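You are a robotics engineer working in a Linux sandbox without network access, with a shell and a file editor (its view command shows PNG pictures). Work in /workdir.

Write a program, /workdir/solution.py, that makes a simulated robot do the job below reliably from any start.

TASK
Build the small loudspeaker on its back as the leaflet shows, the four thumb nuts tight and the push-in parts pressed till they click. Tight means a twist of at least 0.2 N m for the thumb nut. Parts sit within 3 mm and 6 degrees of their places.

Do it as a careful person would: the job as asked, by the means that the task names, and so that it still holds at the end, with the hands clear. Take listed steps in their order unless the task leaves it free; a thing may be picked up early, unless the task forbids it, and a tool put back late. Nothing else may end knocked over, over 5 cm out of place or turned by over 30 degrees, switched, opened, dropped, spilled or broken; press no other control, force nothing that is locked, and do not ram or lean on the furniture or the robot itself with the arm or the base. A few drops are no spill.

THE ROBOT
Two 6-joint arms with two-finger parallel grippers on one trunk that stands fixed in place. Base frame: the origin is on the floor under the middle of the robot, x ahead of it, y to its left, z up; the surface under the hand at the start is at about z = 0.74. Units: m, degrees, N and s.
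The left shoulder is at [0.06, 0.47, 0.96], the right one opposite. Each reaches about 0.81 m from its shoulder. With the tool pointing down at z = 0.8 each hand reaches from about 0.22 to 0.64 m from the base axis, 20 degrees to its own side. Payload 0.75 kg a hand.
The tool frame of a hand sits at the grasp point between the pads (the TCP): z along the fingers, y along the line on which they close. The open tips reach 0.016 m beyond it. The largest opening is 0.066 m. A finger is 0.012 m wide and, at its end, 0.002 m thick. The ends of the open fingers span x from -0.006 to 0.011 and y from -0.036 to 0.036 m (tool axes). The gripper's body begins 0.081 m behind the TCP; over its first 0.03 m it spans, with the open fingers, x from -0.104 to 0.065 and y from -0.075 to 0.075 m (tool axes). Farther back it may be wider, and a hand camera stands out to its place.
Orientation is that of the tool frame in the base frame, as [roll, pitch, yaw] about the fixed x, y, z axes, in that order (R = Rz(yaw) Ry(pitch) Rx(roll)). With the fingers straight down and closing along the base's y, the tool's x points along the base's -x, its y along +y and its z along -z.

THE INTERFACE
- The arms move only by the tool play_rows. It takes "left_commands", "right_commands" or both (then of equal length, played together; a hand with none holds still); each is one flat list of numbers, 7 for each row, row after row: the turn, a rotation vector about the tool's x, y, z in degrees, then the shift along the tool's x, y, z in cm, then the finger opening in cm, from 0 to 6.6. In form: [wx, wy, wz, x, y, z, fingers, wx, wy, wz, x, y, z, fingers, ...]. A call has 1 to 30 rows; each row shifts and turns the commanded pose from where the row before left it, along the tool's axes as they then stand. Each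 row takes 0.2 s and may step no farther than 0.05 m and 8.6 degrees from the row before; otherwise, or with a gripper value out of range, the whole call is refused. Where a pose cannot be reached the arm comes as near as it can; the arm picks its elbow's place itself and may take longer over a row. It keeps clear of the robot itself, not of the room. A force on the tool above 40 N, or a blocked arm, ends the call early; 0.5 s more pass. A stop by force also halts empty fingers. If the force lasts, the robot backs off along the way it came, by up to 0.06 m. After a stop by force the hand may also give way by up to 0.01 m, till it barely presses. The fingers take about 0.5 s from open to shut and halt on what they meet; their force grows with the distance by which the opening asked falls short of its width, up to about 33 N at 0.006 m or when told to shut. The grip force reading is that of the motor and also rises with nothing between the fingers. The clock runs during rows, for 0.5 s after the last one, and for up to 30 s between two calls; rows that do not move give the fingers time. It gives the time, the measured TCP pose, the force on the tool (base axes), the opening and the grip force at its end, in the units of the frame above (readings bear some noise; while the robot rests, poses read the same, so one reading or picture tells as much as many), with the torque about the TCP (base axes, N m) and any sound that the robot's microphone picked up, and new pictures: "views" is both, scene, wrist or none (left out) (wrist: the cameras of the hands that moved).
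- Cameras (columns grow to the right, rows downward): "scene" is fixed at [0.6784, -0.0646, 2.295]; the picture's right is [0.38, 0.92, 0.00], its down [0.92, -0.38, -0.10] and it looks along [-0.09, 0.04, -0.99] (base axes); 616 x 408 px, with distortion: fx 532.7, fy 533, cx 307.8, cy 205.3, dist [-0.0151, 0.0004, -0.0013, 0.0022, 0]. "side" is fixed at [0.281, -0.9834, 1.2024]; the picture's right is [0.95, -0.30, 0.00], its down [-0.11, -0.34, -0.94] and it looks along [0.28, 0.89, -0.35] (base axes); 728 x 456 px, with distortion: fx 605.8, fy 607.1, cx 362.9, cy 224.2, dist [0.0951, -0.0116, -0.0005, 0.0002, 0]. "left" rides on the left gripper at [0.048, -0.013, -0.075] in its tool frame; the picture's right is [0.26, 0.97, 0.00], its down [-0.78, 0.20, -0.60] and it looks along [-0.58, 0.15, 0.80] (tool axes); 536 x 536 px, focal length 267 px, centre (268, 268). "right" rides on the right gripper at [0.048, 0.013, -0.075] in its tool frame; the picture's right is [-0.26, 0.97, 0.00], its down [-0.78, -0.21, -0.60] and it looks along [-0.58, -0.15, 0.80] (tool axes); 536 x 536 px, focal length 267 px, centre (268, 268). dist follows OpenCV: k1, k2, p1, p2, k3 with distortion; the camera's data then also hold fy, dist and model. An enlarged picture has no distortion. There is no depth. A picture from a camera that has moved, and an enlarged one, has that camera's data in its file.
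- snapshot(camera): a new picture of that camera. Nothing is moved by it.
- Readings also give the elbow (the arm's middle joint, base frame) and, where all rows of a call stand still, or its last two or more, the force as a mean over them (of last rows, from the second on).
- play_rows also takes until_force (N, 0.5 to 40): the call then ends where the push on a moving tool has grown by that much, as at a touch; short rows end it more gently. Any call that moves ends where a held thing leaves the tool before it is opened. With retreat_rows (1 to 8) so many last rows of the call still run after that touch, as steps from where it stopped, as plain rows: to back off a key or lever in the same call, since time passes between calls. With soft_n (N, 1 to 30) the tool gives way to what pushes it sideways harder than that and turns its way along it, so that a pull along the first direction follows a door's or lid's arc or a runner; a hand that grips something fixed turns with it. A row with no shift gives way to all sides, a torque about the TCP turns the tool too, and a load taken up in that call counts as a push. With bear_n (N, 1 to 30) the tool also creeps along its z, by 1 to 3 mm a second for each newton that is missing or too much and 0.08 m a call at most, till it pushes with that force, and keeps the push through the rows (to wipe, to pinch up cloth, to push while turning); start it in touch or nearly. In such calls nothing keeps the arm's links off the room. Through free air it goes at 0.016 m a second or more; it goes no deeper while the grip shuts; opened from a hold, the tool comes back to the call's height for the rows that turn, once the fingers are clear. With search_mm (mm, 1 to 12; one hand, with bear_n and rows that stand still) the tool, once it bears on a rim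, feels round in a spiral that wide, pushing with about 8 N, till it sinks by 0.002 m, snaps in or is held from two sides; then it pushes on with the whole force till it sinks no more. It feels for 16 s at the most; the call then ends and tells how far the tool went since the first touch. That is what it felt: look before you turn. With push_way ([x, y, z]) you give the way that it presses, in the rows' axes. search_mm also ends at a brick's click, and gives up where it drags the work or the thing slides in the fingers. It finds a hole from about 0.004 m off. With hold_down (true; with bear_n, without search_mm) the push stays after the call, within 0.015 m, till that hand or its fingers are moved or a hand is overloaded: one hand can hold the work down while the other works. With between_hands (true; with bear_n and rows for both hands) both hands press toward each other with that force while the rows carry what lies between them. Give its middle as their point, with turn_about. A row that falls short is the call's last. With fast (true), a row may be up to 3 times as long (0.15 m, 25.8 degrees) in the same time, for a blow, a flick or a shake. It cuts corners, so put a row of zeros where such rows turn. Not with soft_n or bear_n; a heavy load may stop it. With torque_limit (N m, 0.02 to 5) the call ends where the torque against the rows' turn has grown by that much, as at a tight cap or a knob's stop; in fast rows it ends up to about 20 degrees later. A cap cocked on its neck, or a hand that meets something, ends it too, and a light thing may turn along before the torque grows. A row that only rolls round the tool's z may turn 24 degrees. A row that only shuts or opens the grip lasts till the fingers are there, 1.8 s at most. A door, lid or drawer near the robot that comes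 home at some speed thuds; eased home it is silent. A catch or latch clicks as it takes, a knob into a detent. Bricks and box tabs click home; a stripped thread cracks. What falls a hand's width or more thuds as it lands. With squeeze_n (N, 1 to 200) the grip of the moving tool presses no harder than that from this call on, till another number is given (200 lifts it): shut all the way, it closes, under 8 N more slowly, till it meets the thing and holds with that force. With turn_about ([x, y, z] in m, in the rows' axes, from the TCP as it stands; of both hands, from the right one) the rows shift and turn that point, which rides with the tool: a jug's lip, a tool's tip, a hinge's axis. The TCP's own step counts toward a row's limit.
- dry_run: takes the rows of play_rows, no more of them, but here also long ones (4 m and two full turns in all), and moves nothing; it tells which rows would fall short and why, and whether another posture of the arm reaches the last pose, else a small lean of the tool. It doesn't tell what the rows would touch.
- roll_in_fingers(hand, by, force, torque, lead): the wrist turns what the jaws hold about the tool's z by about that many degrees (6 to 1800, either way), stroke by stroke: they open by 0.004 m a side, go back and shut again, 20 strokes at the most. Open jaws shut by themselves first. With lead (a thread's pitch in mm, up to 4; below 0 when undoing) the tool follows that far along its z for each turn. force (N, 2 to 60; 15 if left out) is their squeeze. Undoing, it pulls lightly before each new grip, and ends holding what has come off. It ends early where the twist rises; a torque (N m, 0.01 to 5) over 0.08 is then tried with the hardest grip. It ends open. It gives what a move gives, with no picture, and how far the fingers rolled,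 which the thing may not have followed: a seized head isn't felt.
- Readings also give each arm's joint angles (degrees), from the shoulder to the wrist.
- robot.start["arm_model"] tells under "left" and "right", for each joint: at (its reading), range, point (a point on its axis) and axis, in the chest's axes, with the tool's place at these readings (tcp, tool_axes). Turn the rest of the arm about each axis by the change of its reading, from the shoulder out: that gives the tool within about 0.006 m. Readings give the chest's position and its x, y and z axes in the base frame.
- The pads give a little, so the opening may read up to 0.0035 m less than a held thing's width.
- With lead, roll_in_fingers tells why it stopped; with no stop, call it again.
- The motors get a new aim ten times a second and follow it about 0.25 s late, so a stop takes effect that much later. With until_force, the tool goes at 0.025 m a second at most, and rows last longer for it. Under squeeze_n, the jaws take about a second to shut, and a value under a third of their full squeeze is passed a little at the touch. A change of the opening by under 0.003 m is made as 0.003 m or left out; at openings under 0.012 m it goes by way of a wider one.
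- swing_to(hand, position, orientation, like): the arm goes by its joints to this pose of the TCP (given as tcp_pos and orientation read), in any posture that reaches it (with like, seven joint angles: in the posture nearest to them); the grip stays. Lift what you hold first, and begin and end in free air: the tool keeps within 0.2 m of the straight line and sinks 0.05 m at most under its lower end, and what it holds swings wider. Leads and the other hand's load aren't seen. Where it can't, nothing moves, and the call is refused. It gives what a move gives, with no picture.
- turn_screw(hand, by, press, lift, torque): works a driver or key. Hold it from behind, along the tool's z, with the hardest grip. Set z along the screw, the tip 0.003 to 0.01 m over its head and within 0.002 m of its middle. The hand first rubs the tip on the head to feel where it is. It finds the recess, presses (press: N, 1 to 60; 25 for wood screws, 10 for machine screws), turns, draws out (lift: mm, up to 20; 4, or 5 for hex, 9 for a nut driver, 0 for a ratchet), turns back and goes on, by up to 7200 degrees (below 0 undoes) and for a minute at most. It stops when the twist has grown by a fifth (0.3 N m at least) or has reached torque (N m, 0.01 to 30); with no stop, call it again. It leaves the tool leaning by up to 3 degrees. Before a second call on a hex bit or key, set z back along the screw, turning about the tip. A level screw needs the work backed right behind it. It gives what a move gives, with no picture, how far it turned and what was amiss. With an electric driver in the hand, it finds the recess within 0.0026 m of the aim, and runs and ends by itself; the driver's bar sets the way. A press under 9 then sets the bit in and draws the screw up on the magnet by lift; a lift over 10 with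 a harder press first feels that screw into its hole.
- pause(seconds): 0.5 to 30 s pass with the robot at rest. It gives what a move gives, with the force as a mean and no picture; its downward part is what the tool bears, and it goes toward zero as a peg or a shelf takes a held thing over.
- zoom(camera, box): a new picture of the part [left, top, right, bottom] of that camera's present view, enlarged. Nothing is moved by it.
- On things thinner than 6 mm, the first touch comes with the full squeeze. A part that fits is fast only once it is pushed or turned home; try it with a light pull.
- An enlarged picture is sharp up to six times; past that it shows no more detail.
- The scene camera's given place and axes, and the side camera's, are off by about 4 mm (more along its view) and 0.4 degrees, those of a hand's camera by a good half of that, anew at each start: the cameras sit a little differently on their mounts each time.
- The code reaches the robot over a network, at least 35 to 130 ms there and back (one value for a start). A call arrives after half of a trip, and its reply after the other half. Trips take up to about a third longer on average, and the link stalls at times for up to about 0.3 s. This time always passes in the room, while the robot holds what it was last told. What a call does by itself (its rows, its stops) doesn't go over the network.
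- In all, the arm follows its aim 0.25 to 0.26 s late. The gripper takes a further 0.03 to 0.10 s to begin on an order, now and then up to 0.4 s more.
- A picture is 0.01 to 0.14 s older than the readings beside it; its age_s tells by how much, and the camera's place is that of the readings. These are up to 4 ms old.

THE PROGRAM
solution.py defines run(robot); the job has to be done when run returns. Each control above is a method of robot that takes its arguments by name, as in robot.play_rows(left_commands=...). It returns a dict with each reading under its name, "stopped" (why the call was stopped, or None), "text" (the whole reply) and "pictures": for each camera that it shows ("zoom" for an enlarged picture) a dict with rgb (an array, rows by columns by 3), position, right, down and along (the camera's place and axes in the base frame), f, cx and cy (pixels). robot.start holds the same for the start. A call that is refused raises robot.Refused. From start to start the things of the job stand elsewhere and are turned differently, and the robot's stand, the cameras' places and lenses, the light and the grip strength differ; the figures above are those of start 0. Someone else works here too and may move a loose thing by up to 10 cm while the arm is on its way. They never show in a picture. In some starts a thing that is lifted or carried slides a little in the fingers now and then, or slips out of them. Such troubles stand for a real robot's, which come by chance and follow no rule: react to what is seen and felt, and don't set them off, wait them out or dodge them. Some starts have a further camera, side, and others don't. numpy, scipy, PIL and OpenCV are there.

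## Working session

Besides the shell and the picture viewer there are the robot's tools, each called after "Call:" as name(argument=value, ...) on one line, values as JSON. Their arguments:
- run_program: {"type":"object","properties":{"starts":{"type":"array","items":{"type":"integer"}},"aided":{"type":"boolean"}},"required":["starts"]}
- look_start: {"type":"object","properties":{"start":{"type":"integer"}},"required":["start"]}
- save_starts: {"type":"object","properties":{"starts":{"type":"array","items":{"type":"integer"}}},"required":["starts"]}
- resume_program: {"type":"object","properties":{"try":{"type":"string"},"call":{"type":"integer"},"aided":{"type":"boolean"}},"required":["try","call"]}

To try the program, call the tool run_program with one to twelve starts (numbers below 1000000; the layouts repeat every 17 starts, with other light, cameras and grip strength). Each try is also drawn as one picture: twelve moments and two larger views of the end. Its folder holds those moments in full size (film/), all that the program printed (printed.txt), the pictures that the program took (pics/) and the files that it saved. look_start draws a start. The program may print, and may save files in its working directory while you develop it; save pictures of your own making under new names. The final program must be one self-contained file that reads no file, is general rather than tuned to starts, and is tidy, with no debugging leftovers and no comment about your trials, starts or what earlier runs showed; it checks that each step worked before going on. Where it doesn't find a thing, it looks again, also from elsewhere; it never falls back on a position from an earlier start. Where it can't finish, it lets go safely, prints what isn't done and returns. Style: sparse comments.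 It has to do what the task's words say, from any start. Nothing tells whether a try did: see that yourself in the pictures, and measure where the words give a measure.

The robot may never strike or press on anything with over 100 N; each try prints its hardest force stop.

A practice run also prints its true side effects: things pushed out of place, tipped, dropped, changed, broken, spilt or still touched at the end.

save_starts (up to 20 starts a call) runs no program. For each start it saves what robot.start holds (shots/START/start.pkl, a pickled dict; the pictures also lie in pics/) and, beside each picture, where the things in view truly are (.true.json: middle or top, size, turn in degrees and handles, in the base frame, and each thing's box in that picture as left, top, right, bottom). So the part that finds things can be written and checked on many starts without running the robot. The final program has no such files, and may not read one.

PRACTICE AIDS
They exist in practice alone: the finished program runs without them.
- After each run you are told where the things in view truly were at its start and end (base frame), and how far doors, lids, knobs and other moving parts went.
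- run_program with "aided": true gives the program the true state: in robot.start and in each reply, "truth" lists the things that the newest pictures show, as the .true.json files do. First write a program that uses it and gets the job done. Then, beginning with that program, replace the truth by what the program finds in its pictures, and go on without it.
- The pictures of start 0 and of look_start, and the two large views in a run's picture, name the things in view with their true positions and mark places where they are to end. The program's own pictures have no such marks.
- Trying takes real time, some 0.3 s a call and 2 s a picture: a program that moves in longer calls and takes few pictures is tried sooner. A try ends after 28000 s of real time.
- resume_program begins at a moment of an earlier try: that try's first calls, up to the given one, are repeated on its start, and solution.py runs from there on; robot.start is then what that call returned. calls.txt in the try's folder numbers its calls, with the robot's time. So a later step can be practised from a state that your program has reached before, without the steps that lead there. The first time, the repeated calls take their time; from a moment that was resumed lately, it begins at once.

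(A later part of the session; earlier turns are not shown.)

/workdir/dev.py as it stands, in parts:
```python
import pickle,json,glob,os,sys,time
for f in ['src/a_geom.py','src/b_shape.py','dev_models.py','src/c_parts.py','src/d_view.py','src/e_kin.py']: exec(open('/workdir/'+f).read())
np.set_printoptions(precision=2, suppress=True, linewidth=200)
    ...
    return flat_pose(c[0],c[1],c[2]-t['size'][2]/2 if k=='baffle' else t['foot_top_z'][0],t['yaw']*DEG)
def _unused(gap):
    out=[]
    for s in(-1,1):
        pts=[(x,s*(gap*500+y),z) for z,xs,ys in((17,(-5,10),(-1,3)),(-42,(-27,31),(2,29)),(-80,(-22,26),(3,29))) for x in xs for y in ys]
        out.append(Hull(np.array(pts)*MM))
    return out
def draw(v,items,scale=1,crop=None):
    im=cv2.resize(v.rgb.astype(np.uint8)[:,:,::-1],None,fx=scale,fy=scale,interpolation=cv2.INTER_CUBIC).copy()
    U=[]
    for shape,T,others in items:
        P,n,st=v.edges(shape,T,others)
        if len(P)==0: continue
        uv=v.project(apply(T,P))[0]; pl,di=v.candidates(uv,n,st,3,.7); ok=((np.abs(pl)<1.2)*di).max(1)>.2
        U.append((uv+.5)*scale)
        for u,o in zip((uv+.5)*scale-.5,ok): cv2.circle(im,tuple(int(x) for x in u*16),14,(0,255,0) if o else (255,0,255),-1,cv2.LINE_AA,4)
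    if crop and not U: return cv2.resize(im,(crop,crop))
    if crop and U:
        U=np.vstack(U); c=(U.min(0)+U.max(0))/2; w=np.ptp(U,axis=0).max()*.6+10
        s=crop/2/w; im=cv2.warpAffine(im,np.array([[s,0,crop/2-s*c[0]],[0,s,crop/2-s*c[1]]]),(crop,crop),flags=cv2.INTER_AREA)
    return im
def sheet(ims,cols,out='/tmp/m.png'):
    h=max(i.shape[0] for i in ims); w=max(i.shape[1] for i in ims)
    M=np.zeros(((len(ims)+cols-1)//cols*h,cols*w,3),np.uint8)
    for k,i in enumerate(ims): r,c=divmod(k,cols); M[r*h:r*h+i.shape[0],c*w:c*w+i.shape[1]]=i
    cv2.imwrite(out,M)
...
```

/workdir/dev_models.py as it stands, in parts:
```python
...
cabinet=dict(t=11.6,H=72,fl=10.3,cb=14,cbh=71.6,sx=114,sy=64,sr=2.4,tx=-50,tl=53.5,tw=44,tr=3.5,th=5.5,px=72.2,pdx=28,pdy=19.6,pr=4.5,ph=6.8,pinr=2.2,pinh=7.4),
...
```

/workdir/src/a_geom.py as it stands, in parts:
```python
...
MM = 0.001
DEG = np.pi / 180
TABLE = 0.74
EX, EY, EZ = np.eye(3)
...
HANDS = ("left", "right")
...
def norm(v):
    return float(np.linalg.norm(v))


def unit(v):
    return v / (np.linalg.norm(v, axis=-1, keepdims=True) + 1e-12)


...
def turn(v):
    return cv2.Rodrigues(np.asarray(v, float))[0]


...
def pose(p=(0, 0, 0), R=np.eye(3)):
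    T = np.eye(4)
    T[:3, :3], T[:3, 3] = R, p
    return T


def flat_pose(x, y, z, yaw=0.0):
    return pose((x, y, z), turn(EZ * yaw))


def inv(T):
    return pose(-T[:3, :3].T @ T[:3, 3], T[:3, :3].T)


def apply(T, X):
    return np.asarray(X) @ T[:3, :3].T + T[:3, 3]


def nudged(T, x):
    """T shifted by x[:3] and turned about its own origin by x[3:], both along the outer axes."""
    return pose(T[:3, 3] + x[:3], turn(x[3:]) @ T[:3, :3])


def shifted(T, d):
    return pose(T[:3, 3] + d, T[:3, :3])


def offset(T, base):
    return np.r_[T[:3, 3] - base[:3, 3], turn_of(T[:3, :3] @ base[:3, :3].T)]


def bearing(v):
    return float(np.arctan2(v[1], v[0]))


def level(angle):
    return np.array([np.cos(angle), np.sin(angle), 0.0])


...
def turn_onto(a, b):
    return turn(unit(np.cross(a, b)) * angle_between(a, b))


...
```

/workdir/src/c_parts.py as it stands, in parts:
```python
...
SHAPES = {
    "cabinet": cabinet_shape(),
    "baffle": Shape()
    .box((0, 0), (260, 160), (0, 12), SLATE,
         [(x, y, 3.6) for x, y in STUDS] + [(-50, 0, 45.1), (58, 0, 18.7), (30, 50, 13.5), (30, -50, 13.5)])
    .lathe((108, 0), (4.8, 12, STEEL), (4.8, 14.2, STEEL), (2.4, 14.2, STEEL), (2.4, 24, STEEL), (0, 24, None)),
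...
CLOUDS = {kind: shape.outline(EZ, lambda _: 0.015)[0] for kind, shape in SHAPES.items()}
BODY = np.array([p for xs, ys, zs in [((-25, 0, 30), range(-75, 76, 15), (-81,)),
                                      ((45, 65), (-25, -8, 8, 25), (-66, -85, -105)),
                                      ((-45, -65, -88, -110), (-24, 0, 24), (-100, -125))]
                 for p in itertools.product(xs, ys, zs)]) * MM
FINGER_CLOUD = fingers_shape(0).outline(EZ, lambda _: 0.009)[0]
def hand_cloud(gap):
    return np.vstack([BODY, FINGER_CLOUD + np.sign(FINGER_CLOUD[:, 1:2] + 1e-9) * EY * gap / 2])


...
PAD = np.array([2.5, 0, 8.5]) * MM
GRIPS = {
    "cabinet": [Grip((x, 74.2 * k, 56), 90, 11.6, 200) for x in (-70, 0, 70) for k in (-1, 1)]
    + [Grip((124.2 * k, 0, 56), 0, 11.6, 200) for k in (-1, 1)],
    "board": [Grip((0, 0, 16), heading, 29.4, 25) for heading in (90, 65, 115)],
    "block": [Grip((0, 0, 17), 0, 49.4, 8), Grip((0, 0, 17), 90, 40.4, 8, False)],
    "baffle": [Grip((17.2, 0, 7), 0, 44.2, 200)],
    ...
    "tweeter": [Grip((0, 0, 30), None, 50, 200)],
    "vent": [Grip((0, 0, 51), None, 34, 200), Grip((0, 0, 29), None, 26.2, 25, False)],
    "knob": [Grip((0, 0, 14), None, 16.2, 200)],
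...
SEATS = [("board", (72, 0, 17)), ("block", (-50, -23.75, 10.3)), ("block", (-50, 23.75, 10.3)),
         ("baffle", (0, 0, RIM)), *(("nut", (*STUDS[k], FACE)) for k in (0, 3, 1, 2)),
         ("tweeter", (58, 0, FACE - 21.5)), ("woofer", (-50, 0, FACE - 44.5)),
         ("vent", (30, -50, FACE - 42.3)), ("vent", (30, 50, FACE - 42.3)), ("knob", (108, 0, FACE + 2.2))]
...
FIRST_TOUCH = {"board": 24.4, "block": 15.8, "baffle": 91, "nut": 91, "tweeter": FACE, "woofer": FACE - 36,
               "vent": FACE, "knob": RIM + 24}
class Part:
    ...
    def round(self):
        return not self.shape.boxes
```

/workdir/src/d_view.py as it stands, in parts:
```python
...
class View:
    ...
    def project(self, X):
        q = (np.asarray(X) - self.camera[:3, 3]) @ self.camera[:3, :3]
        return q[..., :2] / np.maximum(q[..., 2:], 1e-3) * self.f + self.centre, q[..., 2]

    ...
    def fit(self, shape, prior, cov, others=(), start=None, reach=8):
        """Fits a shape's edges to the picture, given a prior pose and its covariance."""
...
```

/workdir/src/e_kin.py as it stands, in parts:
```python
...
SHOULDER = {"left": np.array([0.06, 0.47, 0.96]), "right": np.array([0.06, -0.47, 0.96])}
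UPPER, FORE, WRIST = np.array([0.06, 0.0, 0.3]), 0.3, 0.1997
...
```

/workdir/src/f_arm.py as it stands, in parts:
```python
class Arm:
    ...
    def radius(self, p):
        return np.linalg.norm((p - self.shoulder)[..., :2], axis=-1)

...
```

```bash
cd /workdir && sed -i 's/"vent": \[Grip((0, 0, 51), None, 34, 200), Grip((0, 0, 29), None, 26.2, 25, False)\],/"vent": [Grip((0, 0, 51), None, 34, 200)],/' src/c_parts.py && cat > src/g_plan.py <<'EOF'


# ---------------------------------------------------------------- planning

STAND = (0.19, 0.83)
ROOM = np.array([[0.21, -0.52], [0.68, 0.56]])
CELL = 0.004
TILTS = np.radians([0, -10, 10, -20, 20, -28, 28, -35, 35, -41, 41, -47, 47])
REGRASP = 1.6


class Grasp:
    """An arm, a grip and the tool's pose in the part's frame."""

    def __init__(self, arm, grip, tool, tilt, cost):
        self.arm, self.grip, self.tool, self.tilt, self.cost = arm, grip, tool, tilt, cost


def cheapest(options, surcharge, tries=400):
    """Of (cost, option) pairs the best, with a surcharge that is slow to work out."""
    best = (np.inf, None)
    for cost, option in sorted(options, key=lambda o: o[0])[:tries]:
        if cost >= best[0]:
            break
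        best = min(best, (cost + surcharge(option), option), key=lambda o: o[0])
    return best


def outline_of(points):
    return cv2.convexHull(np.float32(points[:, :2]))[:, 0]


def glide(start, goal, share):
    """The cabinet's pose on its way over the table, clear of the robot's stand."""
    step = offset(goal, start) * share
    T = nudged(start, step * (1, 1, 0, 0, 0, 1))
    return shifted(T, EX * max(0, STAND[0] + 0.02 - apply(T, CLOUDS["cabinet"])[:, 0].min()))


class Bench:
    """What lies where, and how the hands can get at it."""

    def __init__(self, arms):
        self.arms, self.parts, self.reserved = arms, [], None

    def of_kind(self, kind):
        return [p for p in self.parts if p.kind == kind]

    def loose(self, kind=None):
        return [p for p in self.parts if p.seat is None and p.kind != "cabinet" and kind in (None, p.kind)]

    def others(self, view, *skip):
        """The bodies that may hide the first of these parts."""
        box = view.project(apply(skip[0].pose, skip[0].cloud))[0]
        seen = [(p, view.project(apply(p.pose, p.cloud))[0]) for p in self.parts if p not in skip]
        return [(p.shape, p.pose) for p, uv in seen if (uv.min(0) < box.max(0)).all() and (uv.max(0) > box.min(0)).all()]

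    def clearance(self, X, skip):
        room = [0.06, np.maximum(X[:, 0] - STAND[0], X[:, 2] - STAND[1]).min()]
        for part in self.parts:
            near = X[np.linalg.norm(X - part.place, axis=1) < np.linalg.norm(part.cloud, axis=1).max() + 0.06]
            if part not in skip and len(near):
                room.append(part.shape.distance(apply(inv(part.pose), near)))
        return min(room)

    def crowding(self, T, opening, skip):
        X = apply(T, hand_cloud(opening))
        room = min(self.clearance(X, skip), X[:len(BODY), 2].min() - TABLE - 0.006)
        return np.inf if room < 0.002 else (max(0, 0.016 - room) / 0.01) ** 2 + max(0, X[:, 1].max() - 0.61) * 30

    def grasps(self, part, arms):
        """All grasps within the arms' range, with a cost that leaves out how crowded they are."""
        found, up = [], part.pose[:3, 2] if part.upright else EZ
        for grip in GRIPS[part.kind]:
            if not part.upright:
                lines = [unit(np.cross(EZ, part.pose[:3, 2]))]
            else:
                headings = range(0, 180, 15) if grip.heading is None else [grip.heading]
                lines = [part.pose[:3, :3] @ level(a * DEG) for a in headings]
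            point = apply(part.pose, grip.point - (0 if part.upright else 0.004) * EZ)
            for line, sign, tilt in itertools.product(lines, (-1, 1), TILTS):
                y, z = sign * line, turn(line * tilt) @ -up
                R = np.c_[np.cross(y, z), y, z]
                T = pose(point - R @ PAD, R)
                T = shifted(T, EZ * max(0, TABLE + 0.002 - apply(T, FINGER_CLOUD)[:, 2].min()))
                for arm in arms:
                    cost = arm.strain(T) + abs(tilt) + 0.15 * (grip is not GRIPS[part.kind][0])
                    if cost < np.inf:
                        found.append(Grasp(arm, grip, inv(part.pose) @ T, tilt, cost))
        return found

    def grasp_crowding(self, part, grasp):
        return self.crowding(part.pose @ grasp.tool, grasp.grip.opening, [part])

    def seat_for(self, part, grasp, work, seat):
        """The cost of seating a part with this grasp, and its pose in the cabinet's frame."""
        def options():
            for yaw in np.arange(0, 360, 15) if part.round else (0, 180) if part.kind == "block" else (0,):
                S = pose(seat, turn(EZ * yaw * DEG))
                T = work @ S @ grasp.tool
                outward = (S @ grasp.tool)[:2, 0] @ seat[:2] / 0.1
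                high = shifted(T, EZ * (FIRST_TOUCH[part.kind] * MM - seat[2] + 0.008))
                yield grasp.arm.strain(high) + 0.4 * (1.3 - outward), S

        return cheapest(options(), lambda S: 0.3 * self.crowding(work @ S @ grasp.tool, grasp.grip.width, [part]), 12)

    def direct(self, part, work, seat):
        """A grasp with which an arm can both take the part and seat it, or None."""
        if not part.upright:
            return None
        options = [(g.cost, g) for g in self.grasps(part, self.fitters(work, seat)) if g.grip.final and g.tilt == 0]
        return cheapest(options, lambda g: self.grasp_crowding(part, g) + self.seat_for(part, g, work, seat)[0])[1]

    def fitters(self, work, seat):
        reach = {arm: arm.radius(apply(work, seat)) for arm in self.arms}
        return [arm for arm in self.arms if reach[arm] < max(0.575, min(reach.values()) + 1e-6)]

    def free_room(self, skip):
        """Gives a function that tells how far points on the table are from the nearest thing."""
        def cells(p):
            return np.round((p[..., :2] - ROOM[0] + 0.1) / CELL).astype(np.int32)

        free = np.ones(cells(ROOM[1] + 0.1)[::-1], np.uint8)
        for part in self.parts:
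            if part is not skip:
                corners = cells(outline_of(apply(part.pose, part.cloud)))
                cv2.fillConvexPoly(free, corners, 0)
                cv2.polylines(free, [corners], True, 0, 9 if part.kind == "cabinet" else 1)
        if self.reserved is not None:
            cv2.fillConvexPoly(free, cells(self.reserved), 0)
            cv2.polylines(free, [cells(self.reserved)], True, 0, 9)
        distance = cv2.distanceTransform(free, cv2.DIST_L2, 5) * CELL

        def room(p):
            at = np.clip(cells(p), 0, np.array(free.shape[::-1]) - 1)
            inside = ((p[..., :2] > ROOM[0]) & (p[..., :2] < ROOM[1])).all(-1)
            return distance[at[..., 1], at[..., 0]] * inside

        return room

    def work_left(self, p, axis, fitters):
        """How much more handling a part needs that rests at p with its axis pointing this way."""
        def fetch(r):
            near = (np.clip(r - 0.51, 0, None) / 0.07) ** 2 + (np.clip(0.33 - r, 0, None) / 0.05) ** 2
            return np.where(r < 0.565, near, REGRASP * (1 + (r > 0.67)) + 6 * (r - 0.5))

        if axis[2] > 0.9:
            return np.min([fetch(arm.radius(p)) for arm in fitters], axis=0)
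        return REGRASP + np.min([fetch(arm.radius(p)) + REGRASP * (arm not in fitters)
                                 + 1 - unit((arm.shoulder - p)[..., :2]) @ axis[:2] for arm in self.arms], axis=0)

    def relay(self, part, fitters):
        """A grasp and a resting pose on the table from which the part is easier to fit; None if there is none."""
        grasps = []
        for arm, tilt in itertools.product(self.arms, TILTS):
            alike = sorted((g for g in self.cached_grasps(part) if g.arm is arm and g.tilt == tilt), key=lambda g: g.cost)
            grasps += itertools.islice((g for g in alike if self.charge(part, g) < np.inf), 3)
        room = self.free_room(part)
        spots = np.array([(x, y, 0) for x in np.arange(0.23, 0.66, 0.015) for y in np.arange(-0.5, 0.55, 0.015)])
        stood = pose(EZ * TABLE, turn_onto(part.pose[:3, 2], EZ) @ part.pose[:3, :3])
        options = []
        for rest, yaw in itertools.product([stood] + [shifted(part.pose, -part.place * (1, 1, 0))] * (not part.upright),
                                           np.radians(np.arange(0, 360, 20))):
            rest = flat_pose(0, 0, 0, yaw) @ rest
            rim = outline_of(apply(rest, part.cloud))
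            rim = np.vstack([rim * k + np.roll(rim, 1, axis=0) * (1 - k) for k in np.arange(0, 1, 0.1 if len(rim) < 12 else 1)])
            gap = room(spots[:, None, :2] + np.vstack([rim, rim / 2])).min(1)
            cost = (np.where(gap > 0.012, (np.clip(0.045 - gap, 0, None) / 0.03) ** 2, np.inf)
                    + self.work_left(spots, rest[:3, 2], fitters) + np.linalg.norm((spots - part.place)[:, :2], axis=1))
            for grasp in grasps:
                T = rest @ grasp.tool
                wrist = spots + T[:3, 3] - WRIST * T[:3, 2] - grasp.arm.shoulder
                far = np.linalg.norm(wrist, axis=1)
                total = cost + np.where((far < 0.594) & (far > 0.3), (np.clip(far - 0.56, 0, None) / 0.05) ** 2, np.inf)
                if T[2, 2] < -0.55:
                    for k in np.argsort(total)[:24:3]:
                        options.append((total[k] + grasp.cost, (grasp, shifted(rest, spots[k]))))

        def surcharge(option):
            grasp, rest = option
            strain = grasp.arm.strain(rest @ grasp.tool)
            return strain if strain == np.inf else strain + self.crowding(rest @ grasp.tool, grasp.grip.opening, [part])

        return cheapest(options, surcharge, 1500)[1]

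    def site(self, cabinet):
        """Where the cabinet should stand so that the hands reach all its seats from straight above."""
        def reach_cost(arm, p):
            r = arm.radius(p)
            return np.inf if r > 0.572 else (max(0, r - 0.53) / 0.05) ** 2

        owners = {kind: [min(self.arms, key=lambda arm: arm.radius(p.place)) for p in self.loose(kind)] for kind in GRIPS}

        def fitting_cost(T):
            total = 0
            for kind, seat in SEATS:
                handover = 5 * REGRASP if kind == "baffle" else REGRASP
                point = apply(T, np.array(seat) * MM + GRIPS[kind][0].point)
                total += min(reach_cost(arm, point) + handover * np.mean([o is not arm for o in owners[kind]] or [0])
                             for arm in self.arms)
            return total

        options = [(fitting_cost(cabinet.pose) - REGRASP, cabinet.pose)]
        for yaw, y in itertools.product(np.radians(np.arange(0, 360, 15)), np.arange(-0.2, 0.2, 0.015)):
            T = flat_pose(0, y, TABLE, yaw)
            T = shifted(T, EX * (STAND[0] + 0.025 - apply(T, cabinet.cloud)[:, 0].min()))
            options.append((fitting_cost(T) + 1.5 * abs(offset(T, cabinet.pose)[5]), T))

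        def surcharge(T):
            return sum(10 if p.kind == "baffle" else 0.7 * REGRASP for p in self.in_the_way(self.swept(cabinet, T)))

        return cheapest(options, surcharge)[1]

    def swept(self, cabinet, goal):
        return outline_of(np.vstack([apply(glide(cabinet.pose, goal, k), cabinet.cloud) for k in np.linspace(0, 1, 7)]))

    def in_the_way(self, area):
        def near(part):
            rim = outline_of(apply(part.pose, part.cloud))
            return max(cv2.pointPolygonTest(area, p.tolist(), True) for p in rim) > -0.012

        return [part for part in self.loose() if near(part)]

    def haul(self, cabinet, goal):
        """The grasp on a wall that takes the cabinet farthest toward its site, and the poses on that way."""
        way = [glide(cabinet.pose, goal, k) for k in np.linspace(0, 1, 11)]
        options = []
        for grasp in self.grasps(cabinet, self.arms):
            if abs(grasp.tilt) < 30 * DEG:
                strains = list(itertools.takewhile(np.isfinite, (grasp.arm.strain(T @ grasp.tool) for T in way)))
                options.append((grasp.cost + 1.5 * max(strains) + 0.6 * (len(way) - len(strains)), (grasp, way[:len(strains)])))
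        return cheapest(options, lambda o: max(self.crowding(T @ o[0].tool, 0.03, [cabinet]) for T in o[1][::2]))[1]
EOF
python3 - <<'EOF'
s=open('/workdir/src/g_plan.py').read()
s=s.replace('''        grasps = []
        for arm, tilt in itertools.product(self.arms, TILTS):
            alike = sorted((g for g in self.cached_grasps(part) if g.arm is arm and g.tilt == tilt), key=lambda g: g.cost)
            grasps += itertools.islice((g for g in alike if self.charge(part, g) < np.inf), 3)
        room = self.free_room(part)
''','''        grasps, room = self.varied_grasps(part), self.free_room(part)
''')
s=s.replace('''    def seat_for(''','''    def varied_grasps(self, part):
        """The best few grasps for each arm and tilt."""
        every, chosen = sorted(self.grasps(part, self.arms), key=lambda g: g.cost), []
        for arm, tilt in itertools.product(self.arms, set(np.abs(TILTS))):
            alike = [g for g in every if g.arm is arm and abs(g.tilt) == tilt][:24]
            for grasp in alike:
                grasp.cost += self.grasp_crowding(part, grasp)
            chosen += sorted((g for g in alike if g.cost < np.inf), key=lambda g: g.cost)[:4]
        return chosen

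    def seat_for(''')
open('/workdir/src/g_plan.py','w').write(s)
EOF
cat > src/z_debug.py <<'EOF'


import pickle, time, base64, traceback
np.set_printoptions(precision=2, suppress=True, linewidth=200)
FITS, CALLS = [], [0]
def log(*a):
    print(CALLS[0], *[np.round(x, 2) if isinstance(x, (float, np.ndarray)) else x for x in a])
def log_fit(view, shape, prior, fit, others):
    name = lambda s: ([k for k, v in SHAPES.items() if v is s] + ['fingers'])[0]
    d = offset(fit.pose, prior)
    log('fit', len(FITS), name(shape), 'q', fit.quality, 'n', fit.count, 'd', d[:3] * 1000, d[3:] / DEG)
    FITS.append(dict(call=CALLS[0], key=view.key, camera=view.camera, kind=name(shape), prior=prior, pose=fit.pose, quality=fit.quality,
                     gap=view.arm.gap if view.arm else None, tool=view.arm.pose if view.arm else None, others=[(name(s), T) for s, T in others]))
KIND = {'speaker cabinet': 'cabinet', 'damping block': 'block', 'speaker baffle': 'baffle', 'crossover board': 'board', 'thumb nut': 'nut', 'woofer': 'woofer', 'tweeter': 'tweeter', 'bass vent': 'vent', 'level knob': 'knob'}
def truepose(t):
    k = KIND[t['name']]; c = np.array(t['centre'])
    if t['tilt'] > 45:
        R = turn(EZ * (t['yaw'] + 180) * DEG) @ turn(EY * t['tilt'] * DEG); return pose(c - R[:, 2] * t['size'][2] / 2, R)
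    return flat_pose(c[0], c[1], c[2] - t['size'][2] / 2 if k == 'baffle' else t['foot_top_z'][0], t['yaw'] * DEG)
class Counted:
    def __init__(s, robot): s.robot, s.start, s.Refused, s.truth = robot, robot.start, robot.Refused, robot.start.get('truth')
    def __getattr__(s, n):
        def f(**kw):
            CALLS[0] += 1
            r = getattr(s.robot, n)(**kw)
            if r.get('truth'): s.truth = r['truth']
            return r
        return f
def checkpoint(job, tag):
    robot = job.robot
    for o in (job, *job.arms): o.robot = None
    for p in job.bench.parts: p.shape = None
    pickle.dump(job, open(f'ck_{CALLS[0]}.pkl', 'wb'))
    attach(job, robot)
    log('CHECKPOINT', tag)
def attach(job, robot):
    for o in (job, *job.arms): o.robot = robot
    for p in job.bench.parts: p.shape = SHAPES[p.kind]
def truth_of(job, kind):
    for t in job.robot.truth or []:
        if KIND.get(t['name']) == kind: log('TRUTH', kind, t['centre'], t['yaw'], t['tilt'], t['foot_top_z'])
EOF
cat > build.py <<'EOF'
"""build.py [dev patch file] [ck=path]: makes solution.py; with no argument, the final one."""
import sys,glob,re,base64
args=sys.argv[1:]
src=''.join(open(f).read() for f in sorted(glob.glob('/workdir/src/[a-y]_*.py')))
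if args:
    src+=open('/workdir/src/z_debug.py').read()
    ck=[a[3:] for a in args if a.startswith('ck=')]
    src+='\nRESUME=%r\n'%((int(re.findall(r'ck_(\d+)',ck[0])[0]),base64.b64encode(open(ck[0],'rb').read())) if ck else None,)
    for a in args:
        if not a.startswith('ck='): src+='\n'+open(a).read()
else: src=''.join(l for l in src.splitlines(True) if not l.rstrip().endswith('#D'))
open('/workdir/solution.py','w').write(src); compile(src,'solution.py','exec'); print(len(src.splitlines()),'lines')
EOF
python3 - <<'EOF'
s=open('/workdir/dev.py').read()
s=s.replace("['src/a_geom.py','src/b_shape.py','dev_models.py','src/c_parts.py','src/d_view.py','src/e_kin.py']: exec(open('/workdir/'+f).read())","sorted(glob.glob('/workdir/src/[a-z]_*.py')): exec(open(f).read())")
i=s.index('def _unused'); j=s.index('def draw')
s=s[:i]+s[j:]
s+='''
class FakeRobot:
    def __init__(s,n): s.start=pickle.load(open(f'/workdir/shots/{n}/start.pkl','rb'))
def true_parts(n):
    th={}
    for f in glob.glob(f'/workdir/shots/{n}/pics/*.true.json'):
        for t in json.load(open(f))['things']: th[(t['name'],tuple(t['centre']))]=t
    return [Part(KIND[t['name']],truepose(t)) for t in th.values() if t['name'] in KIND]
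COL={'cabinet':(0,60,130),'baffle':(60,60,60),'block':(150,150,150),'board':(0,150,0),'nut':(0,190,230),'woofer':(0,0,0),'tweeter':(200,0,0),'vent':(0,0,255),'knob':(255,0,255)}
def plan_picture(parts,lines=(),k=400,label=''):
    im=np.full((int(.75*k),int(1.3*k),3),255,np.uint8); P=lambda p:(int((.65-p[1])*k),int((.9-p[0])*k))
    for h in HANDS: cv2.circle(im,P(SHOULDER[h]),int(.57*k),(0,200,0),1)
    for p in parts:
        cv2.polylines(im,[np.array([P(x) for x in outline_of(apply(p.pose,p.cloud))])],True,COL[p.kind],2)
        if p.kind in('cabinet','baffle'): cv2.circle(im,P(apply(p.pose,[-.05,0,0])),int(.045*k),COL[p.kind],1)
    for pts,c in lines: cv2.polylines(im,[np.array([P(x) for x in pts])],len(pts)>2,c,1)
    cv2.putText(im,label,(5,20),0,.6,(0,0,0),2); return im
'''
open('/workdir/dev.py','w').write(s)
EOF
cat > sim_plan.py <<'EOF'
exec(open('dev.py').read())
log=lambda *a:None
ims=[]
for n in [int(a) for a in sys.argv[1:]] or range(17):
    t0=time.time(); R=FakeRobot(n); arms=[Arm(R,h) for h in HANDS]; B=Bench(arms); B.parts=true_parts(n); cab=B.of_kind('cabinet')[0]
    first=[Part(p.kind,p.pose) for p in B.parts]; goal=B.site(cab); B.reserved=B.swept(cab,goal); out=[]; lines=[(B.reserved,(200,200,0))]
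    def move(p,fit):
        o=B.relay(p,fit)
        if o is None: out.append(p.kind+':NONE'); return False
        g,rest=o; out.append(f'{p.kind}>{g.arm.side[0]}{abs(g.tilt)/DEG:.0f}'); lines.append(([p.place,rest[:3,3]],COL[p.kind])); p.pose=rest; return True
    for p in B.in_the_way(B.reserved):
        move(p,list({a for k,s in SEATS if k==p.kind for a in B.fitters(goal,np.array(s)*MM)}))
    for k in range(4):
        if norm(offset(goal,cab.pose))<.01: break
        o=B.haul(cab,goal)
        if o is None: out.append('HAUL NONE'); cab.pose=goal; break
        out.append(f'haul:{o[0].arm.side[0]}{len(o[1])}'); cab.pose=o[1][-1]
    B.reserved=None
    for kind,seat in SEATS:
        seat=np.array(seat)*MM; fit=B.fitters(cab.pose,seat)
        for k in range(5):
            if not B.loose(kind): out.append(kind+' missing'); break
            p=min(B.loose(kind),key=lambda p:B.work_left(p.place,p.pose[:3,2],fit)); g=B.direct(p,cab.pose,seat)
            if g: p.seat=B.seat_for(p,g,cab.pose,seat)[1]; p.pose=cab.pose@p.seat; out.append(kind.upper()[:2]+g.arm.side[0]); break
            if not move(p,fit): break
        else: out.append(kind+':LOOP')
    print(n,goal[:2,3],round(bearing(goal[:2,0])/DEG),'turn',round(offset(goal,first[[p.kind for p in first].index('cabinet')].pose)[5]/DEG),' '.join(out),round(time.time()-t0),'s')
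    ims.append(plan_picture(first+[cab],lines,label=str(n)))
sheet(ims,4)
EOF
python3 sim_plan.py
```

```text
0 [0.3  0.06] -90 turn 95 nut>r0 nut>r0 tweeter>l0 haul:r11 board>l47 BOl BLl block>l20 BLl baffle:NONE nut>r35 NUl NUr nut>r35 NUl NUr TWl WOl vent>l35 VEl vent>l28 vent>l0 vent>l0 vent>l0 vent>l0 vent:LOOP KNr 11 s
1 [ 0.35 -0.02] 120 turn -66 woofer>r28 knob>l0 haul:r11 board>l41 BOl block>l41 block>r28 BLr block>r41 BLr baffle:NONE NUr NUr NUr nut>r0 nut>r0 nut>r0 nut>r0 nut>r0 nut:LOOP TWl WOr vent>l35 VEl vent>l35 VEl KNl 13 s
2 [0.3  0.06] -90 turn -1 nut>l0 nut>r20 haul:l11 board>l41 BOl BLl BLl baffle>r41 baffle>r41 baffle>r41 baffle>r41 baffle>r41 baffle:LOOP NUl NUr nut>r0 nut>l20 NUl NUr TWl WOl vent>l0 vent>l0 vent>l0 vent>l0 vent>l0 vent:LOOP vent>l0 vent>l0 vent>l0 vent>l0 vent>l0 vent:LOOP knob>l35 KNl 12 s
3 [0.3  0.06] -90 turn 87 nut>r0 nut>r0 haul:l11 BOl BLl BLl baffle>r35 baffle>l41 BAl nut>r0 nut>r0 nut>r0 nut>r0 nut>r0 nut:LOOP NUr nut>l41 NUl NUr tweeter>l0 tweeter>l0 tweeter>l0 tweeter>l0 tweeter>l0 tweeter:LOOP woofer>l0 woofer>l0 woofer>l0 woofer>l0 woofer>l0 woofer:LOOP vent:NONE vent:NONE KNr 26 s
4 [0.3  0.06] -90 turn -3 board>l0 vent>l0 vent>l35 knob>r10 haul:r11 BOl BLl BLl baffle>r0 baffle>r0 baffle>r0 baffle>r0 baffle>r0 baffle:LOOP nut>r0 nut>l20 NUl NUr nut>r0 nut>l20 NUl NUr tweeter>l41 TWl WOl VEl vent>l0 vent>l0 vent>l0 vent>l0 vent>l0 vent:LOOP KNr 13 s
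5 [0.3  0.03] -90 turn -87 nut>l0 nut>r0 vent>r35 haul:l11 BOl BLl BLl baffle>r10 BAr NUl NUr nut>r35 NUl NUr tweeter>l0 tweeter>l0 tweeter>l0 tweeter>l0 tweeter>l0 tweeter:LOOP woofer>l0 woofer>l0 woofer>l0 woofer>l0 woofer>l0 woofer:LOOP VEr vent>l0 vent>l0 vent>l0 vent>l0 vent>l0 vent:LOOP KNr 21 s
6 [0.3  0.04] -90 turn -88 board>l0 haul:l11 BOl BLl BLl baffle>r35 BAr nut>r41 NUl NUr nut>r41 NUl NUr tweeter>l0 tweeter>l0 tweeter>l0 tweeter>l0 tweeter>l0 tweeter:LOOP woofer>l0 woofer>l0 woofer>l0 woofer>l0 woofer>l0 woofer:LOOP vent>l35 VEl vent>l0 vent>l0 vent>l0 vent>l0 vent>l0 vent:LOOP KNr 21 s
7 [0.3  0.03] -90 turn 101 nut>r0 vent>l0 haul:r11 board>l28 BOl BLl BLl BAr nut>r35 NUl NUr nut>r35 NUl NUr tweeter>l0 tweeter>l0 tweeter>l0 tweeter>l0 tweeter>l0 tweeter:LOOP woofer>l0 woofer>l0 woofer>l0 woofer>l0 woofer>l0 woofer:LOOP vent>l0 vent>l0 vent>l0 vent>l0 vent>l0 vent:LOOP vent>l0 vent>l0 vent>l0 vent>l0 vent>l0 vent:LOOP knob>r28 KNr 26 s
8 [0.3  0.06] -90 turn -92 block>l0 nut>r0 haul:l11 BOl BLl BLl baffle>r0 baffle>r0 baffle>r0 baffle>r0 baffle>r0 baffle:LOOP nut>l28 NUl nut:NONE nut>r35 NUl nut:NONE TWl WOl vent>l35 VEl vent>l35 VEl knob>r28 KNr 10 s
9 [0.3  0.03] 90 turn 5 block>l10 haul:r11 BOl BLl BLl baffle>r20 BAr NUr nut>r35 NUl NUr nut>r41 NUl tweeter>l0 tweeter>l0 tweeter>l0 tweeter>l0 tweeter>l0 tweeter:LOOP woofer>l35 woofer>l0 woofer>l0 woofer>l0 woofer>l0 woofer:LOOP vent:NONE vent:NONE knob>r41 KNl 18 s
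10 [0.3  0.03] 90 turn -5 nut>l0 knob>l0 haul:l11 BOl BLl block>l28 BLl BAr NUr NUl NUr nut missing tweeter>l41 tweeter>l0 tweeter>l0 tweeter>l0 tweeter>l0 tweeter:LOOP woofer>l0 woofer>l0 woofer>l0 woofer>l0 woofer>l0 woofer:LOOP vent>l0 vent>l0 vent>l0 vent>l0 vent>l0 vent:LOOP vent>l0 vent>l0 vent>l0 vent>l0 vent>l0 vent:LOOP KNl 19 s
11 [0.3  0.06] -90 turn -39 haul:l11 board>l35 BOl BLl block>l28 BLl baffle>r28 baffle>r0 baffle>r0 baffle>r0 baffle>r0 baffle:LOOP nut:NONE NUr nut:NONE nut:NONE tweeter>l20 TWl WOl vent>l0 vent>l0 vent>l0 vent>l0 vent>l0 vent:LOOP vent>l0 vent>l0 vent>l0 vent>l0 vent>l0 vent:LOOP KNr 9 s
12 [0.3  0.06] -90 turn 42 haul:r11 BOl BLl BLl baffle>r10 baffle>r20 baffle>r20 baffle>r20 baffle>r20 baffle:LOOP nut>r0 nut>l28 NUl NUr nut>r0 nut>l28 NUl nut>r28 NUr TWl woofer>l10 WOl vent>l35 VEl vent>l41 VEl knob>r41 KNr 9 s
13 [0.33 0.06] -105 turn -11 haul:l11 board:NONE BLl BLl baffle>r10 baffle>r0 baffle>r0 baffle>r0 baffle>r0 baffle:LOOP nut>l41 NUl NUr nut:NONE NUr tweeter>l10 TWl woofer>l20 WOl vent>l35 VEl vent>l35 VEl KNl 7 s
14 [0.3  0.06] -90 turn -2 nut>r0 knob>r10 haul:r11 BOl BLl BLl baffle>r20 baffle>r28 baffle>r28 baffle>r28 baffle>r28 baffle:LOOP nut>r0 nut>l28 NUl NUr nut>r35 nut>l28 NUl NUr tweeter>l20 TWl WOl vent>l35 VEl vent:NONE KNr 10 s
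15 [0.3  0.06] -90 turn -79 woofer>l0 tweeter>l20 haul:l11 BOl block>l0 BLl block>l20 BLl baffle:NONE nut>r35 NUl NUr nut>r35 NUl NUr TWl WOl vent>l0 vent>l0 vent>l0 vent>l0 vent>l0 vent:LOOP vent>l0 vent>l0 vent>l0 vent>l0 vent>l0 vent:LOOP KNr 10 s
16 [0.3  0.06] -90 turn -89 nut>r0 nut>l0 woofer>l0 tweeter>l0 haul:l11 board>l28 BOl block>l10 BLl block>l28 BLl baffle>r0 baffle>r0 baffle>r0 baffle>r0 baffle>r0 baffle:LOOP NUl NUr nut:NONE NUr TWl WOl vent>l0 vent>l0 vent>l0 vent>l0 vent>l0 vent:LOOP vent>l0 vent>l0 vent>l0 vent>l0 vent>l0 vent:LOOP KNr 11 s
```

```bash
cd /workdir && python3 - <<'EOF'
s=open('/workdir/src/g_plan.py').read()
s=s.replace('''        return cheapest(options(), lambda S: 0.3 * self.crowding(work @ S @ grasp.tool, grasp.grip.width, [part]), 12)
''','''        skip = [part, *self.of_kind("baffle")]
        return cheapest(options(), lambda S: min(2, 0.3 * self.crowding(work @ S @ grasp.tool, grasp.grip.opening, skip)))
''')
s=s.replace("self.grasps(part, self.fitters(work, seat))","self.grasps(part, self.fitters(part.kind, work, seat))")
s=s.replace('''    def fitters(self, work, seat):
        reach = {arm: arm.radius(apply(work, seat)) for arm in self.arms}''','''    def fitters(self, kind, work, seat):
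        reach = {arm: arm.radius(apply(work, seat + GRIPS[kind][0].point)) for arm in self.arms}''')
s=s.replace("max(0.575, min(","max(0.578, min(")
open('/workdir/src/g_plan.py','w').write(s)
s=open('/workdir/sim_plan.py').read()
s=s.replace("B.fitters(goal","B.fitters(k,goal").replace("B.fitters(cab","B.fitters(kind,cab").replace("    if o is None: out.append(p.kind+':NONE')","    if o is None: out.append(p.kind+':NONE%d'%len(B.varied_grasps(p)))")
s=s.replace("        else: out.append(kind+':LOOP')","        else: out.append(kind+':LOOP')\n        if kind=='baffle' and p.seat is None: p.seat=pose(seat); p.pose=cab.pose@p.seat")
open('/workdir/sim_plan.py','w').write(s)
EOF
python3 sim_plan.py
```

```text
0 [0.3  0.06] -90 turn 95 nut>r0 nut>r0 tweeter>l0 haul:r11 board>l47 BOl BLl block>l20 BLl baffle:NONE0 nut>r35 NUl NUr nut>r41 NUl NUr TWl WOl vent>l35 VEl vent>l28 vent>l0 vent>l0 vent>l0 vent>l0 vent:LOOP KNr 11 s
1 [ 0.35 -0.02] 120 turn -66 woofer>r28 knob>l0 haul:r11 board>l41 BOl block>l41 block>r28 BLr block>r41 BLr baffle:NONE0 NUr NUr NUr nut>r0 nut>r0 nut>r0 nut>r0 nut>r0 nut:LOOP TWl WOr vent>l35 VEl vent>l35 VEl KNl 12 s
2 [0.3  0.06] -90 turn -1 nut>l0 nut>r20 haul:l11 board>l41 BOl BLl BLl baffle>r20 BAr NUl NUr nut>r41 NUl NUr TWl WOl vent>l0 vent>l0 vent>l0 vent>l0 vent>l0 vent:LOOP vent>l0 vent>l0 vent>l0 vent>l0 vent>l0 vent:LOOP knob>l35 KNl 9 s
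3 [0.3  0.06] -90 turn 87 nut>r0 nut>r0 haul:l11 BOl BLl BLl BAr nut>r0 nut>r0 nut>r0 nut>r0 nut>r0 nut:LOOP NUr nut>l41 NUl NUr TWl WOl vent:NONE0 vent:NONE0 KNr 11 s
4 [0.3  0.06] -90 turn -3 board>l0 vent>l0 vent>l35 knob>r10 haul:r11 BOl BLl BLl BAr nut>r41 NUl NUr nut>r41 NUl NUr tweeter>l41 TWl WOl VEl vent>l0 vent>l0 vent>l0 vent>l0 vent>l0 vent:LOOP KNr 9 s
5 [0.3  0.03] -90 turn -87 nut>l0 nut>r0 vent>r35 haul:l11 BOl BLl BLl baffle>r10 BAr NUl NUr nut>r35 NUl NUr TWl WOl VEr vent>l0 vent>l0 vent>l0 vent>l0 vent>l0 vent:LOOP KNr 7 s
6 [0.3  0.04] -90 turn -88 board>l0 haul:l11 BOl BLl BLl baffle>r35 BAr nut>r41 NUl NUr nut>r41 NUl NUr TWl WOl vent>l35 VEl vent>l35 VEl KNr 5 s
7 [0.3  0.03] -90 turn 101 nut>r0 vent>l0 haul:r11 board>l28 BOl BLl BLl BAr nut>r35 NUl NUr nut>r35 NUl NUr TWl WOl vent>l0 vent>l0 vent>l0 vent>l0 vent>l0 vent:LOOP vent>l0 vent>l0 vent>l0 vent>l0 vent>l0 vent:LOOP knob>r28 KNr 9 s
8 [0.3  0.06] -90 turn -92 block>l0 nut>r0 haul:l11 BOl BLl BLl BAr nut>r35 NUl NUr nut>r41 NUl nut missing TWl WOl vent>l35 VEl vent>l35 VEl knob>r28 KNr 7 s
9 [0.3  0.03] 90 turn 5 block>l10 haul:r11 BOl BLl BLl baffle>r20 BAr NUr nut>r35 NUl NUr nut>r41 NUl TWl woofer>l35 WOl vent:NONE0 vent:NONE0 knob>r41 KNl 6 s
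10 [0.3  0.03] 90 turn -5 nut>l0 knob>l0 haul:l11 BOl BLl block>l28 BLl BAr NUr NUl NUr nut missing tweeter>l41 TWl WOl vent>l0 vent>l0 vent>l0 vent>l0 vent>l0 vent:LOOP vent>l0 vent>l0 vent>l0 vent>l0 vent>l0 vent:LOOP KNl 7 s
11 [0.3  0.06] -90 turn -39 haul:l11 board>l35 BOl BLl block>l28 BLl baffle>r28 BAr nut>r41 NUl NUr nut>r35 NUl nut>r35 NUr tweeter>l20 TWl WOl vent>l0 vent>l0 vent>l0 vent>l0 vent>l0 vent:LOOP vent>l0 vent>l0 vent>l0 vent>l0 vent>l0 vent:LOOP KNr 8 s
12 [0.3  0.06] -90 turn 42 haul:r11 BOl BLl BLl BAr nut>r41 NUl NUr nut>r35 NUl nut>r28 NUr TWl woofer>l10 WOl vent>l35 VEl vent>l41 VEl knob>r41 KNr 6 s
13 [0.33 0.06] -105 turn -11 haul:l11 board:NONE0 BLl BLl baffle>r10 BAr nut>l41 NUl NUr nut>r10 nut>r10 nut>r10 nut>r10 nut>r10 nut:LOOP NUr tweeter>l10 TWl woofer>l20 WOl vent>l35 VEl vent>l35 VEl KNl 10 s
14 [0.3  0.06] -90 turn -2 nut>r0 knob>r10 haul:r11 BOl BLl BLl BAr nut>r41 NUl NUr nut>r35 NUl NUr tweeter>l20 TWl WOl vent>l35 VEl vent:NONE0 KNr 6 s
15 [0.3  0.06] -90 turn -79 woofer>l0 tweeter>l20 haul:l11 BOl block>l0 BLl block>l20 BLl baffle:NONE0 nut>r41 NUl NUr nut>r41 NUl NUr TWl WOl vent>l0 vent>l0 vent>l0 vent>l0 vent>l0 vent:LOOP vent>l0 vent>l0 vent>l0 vent>l0 vent>l0 vent:LOOP KNr 9 s
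16 [0.3  0.06] -90 turn -89 nut>r0 nut>l0 woofer>l0 tweeter>l0 haul:l11 board>l28 BOl block>l10 BLl block>l28 BLl BAr NUl NUr nut>r41 NUl NUr TWl WOl vent>l0 vent>l0 vent>l0 vent>l0 vent>l0 vent:LOOP vent>l0 vent>l0 vent>l0 vent>l0 vent>l0 vent:LOOP KNr 10 s
```

```bash
cd /workdir && cat > t13.py <<'EOF'
exec(open('dev.py').read())
log=lambda *a:None
R=FakeRobot(2); arms=[Arm(R,h) for h in HANDS]; B=Bench(arms); B.parts=true_parts(2); cab=B.of_kind('cabinet')[0]; cab.pose=flat_pose(.3,.06,TABLE,-np.pi/2)
p=B.of_kind('vent')[0]
for k in range(3):
    print(p.place,p.pose[:3,2]); print([(round(g.tilt/DEG),round(g.cost,2),round(g.tool[2,2],2)) for g in B.varied_grasps(p) if g.arm.side=='left'])
    g,rest=B.relay(p,arms[:1]); p.pose=rest
EOF
python3 t13.py
```

```text
[0.45 0.51 0.75] [ 0.75 -0.65  0.09]
[(0, np.float64(0.02), np.float64(-0.09)), (0, np.float64(0.09), np.float64(-0.09)), (-28, np.float64(0.89), np.float64(0.39)), (-28, np.float64(0.91), np.float64(0.39)), (28, np.float64(1.26), np.float64(-0.54)), (28, np.float64(1.34), np.float64(-0.54)), (-35, np.float64(1.34), np.float64(0.5)), (-35, np.float64(1.35), np.float64(0.5)), (35, np.float64(1.88), np.float64(-0.64)), (-20, np.float64(0.49), np.float64(0.26)), (-20, np.float64(0.5), np.float64(0.26)), (20, np.float64(0.86), np.float64(-0.42)), (20, np.float64(0.93), np.float64(-0.42)), (-10, np.float64(0.19), np.float64(0.09)), (-10, np.float64(0.21), np.float64(0.09)), (10, np.float64(0.37), np.float64(-0.26)), (10, np.float64(0.45), np.float64(-0.26)), (-41, np.float64(1.7), np.float64(0.59)), (-41, np.float64(1.76), np.float64(0.59)), (41, np.float64(2.59), np.float64(-0.72)), (-47, np.float64(2.12), np.float64(0.67)), (-47, np.float64(3.83), np.float64(0.67))]
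[0.45 0.51 0.75] [-1.    0.02  0.09]
[(0, np.float64(0.0), np.float64(-0.09)), (-28, np.float64(0.49), np.float64(0.39)), (-35, np.float64(0.61), np.float64(0.5)), (-20, np.float64(0.35), np.float64(0.26)), (-10, np.float64(0.17), np.float64(0.09)), (10, np.float64(0.18), np.float64(-0.26))]
[0.45 0.51 0.75] [-1.    0.02  0.09]
[(0, np.float64(0.0), np.float64(-0.09)), (-28, np.float64(0.49), np.float64(0.39)), (-35, np.float64(0.61), np.float64(0.5)), (-20, np.float64(0.35), np.float64(0.26)), (-10, np.float64(0.17), np.float64(0.09)), (10, np.float64(0.18), np.float64(-0.26))]
```

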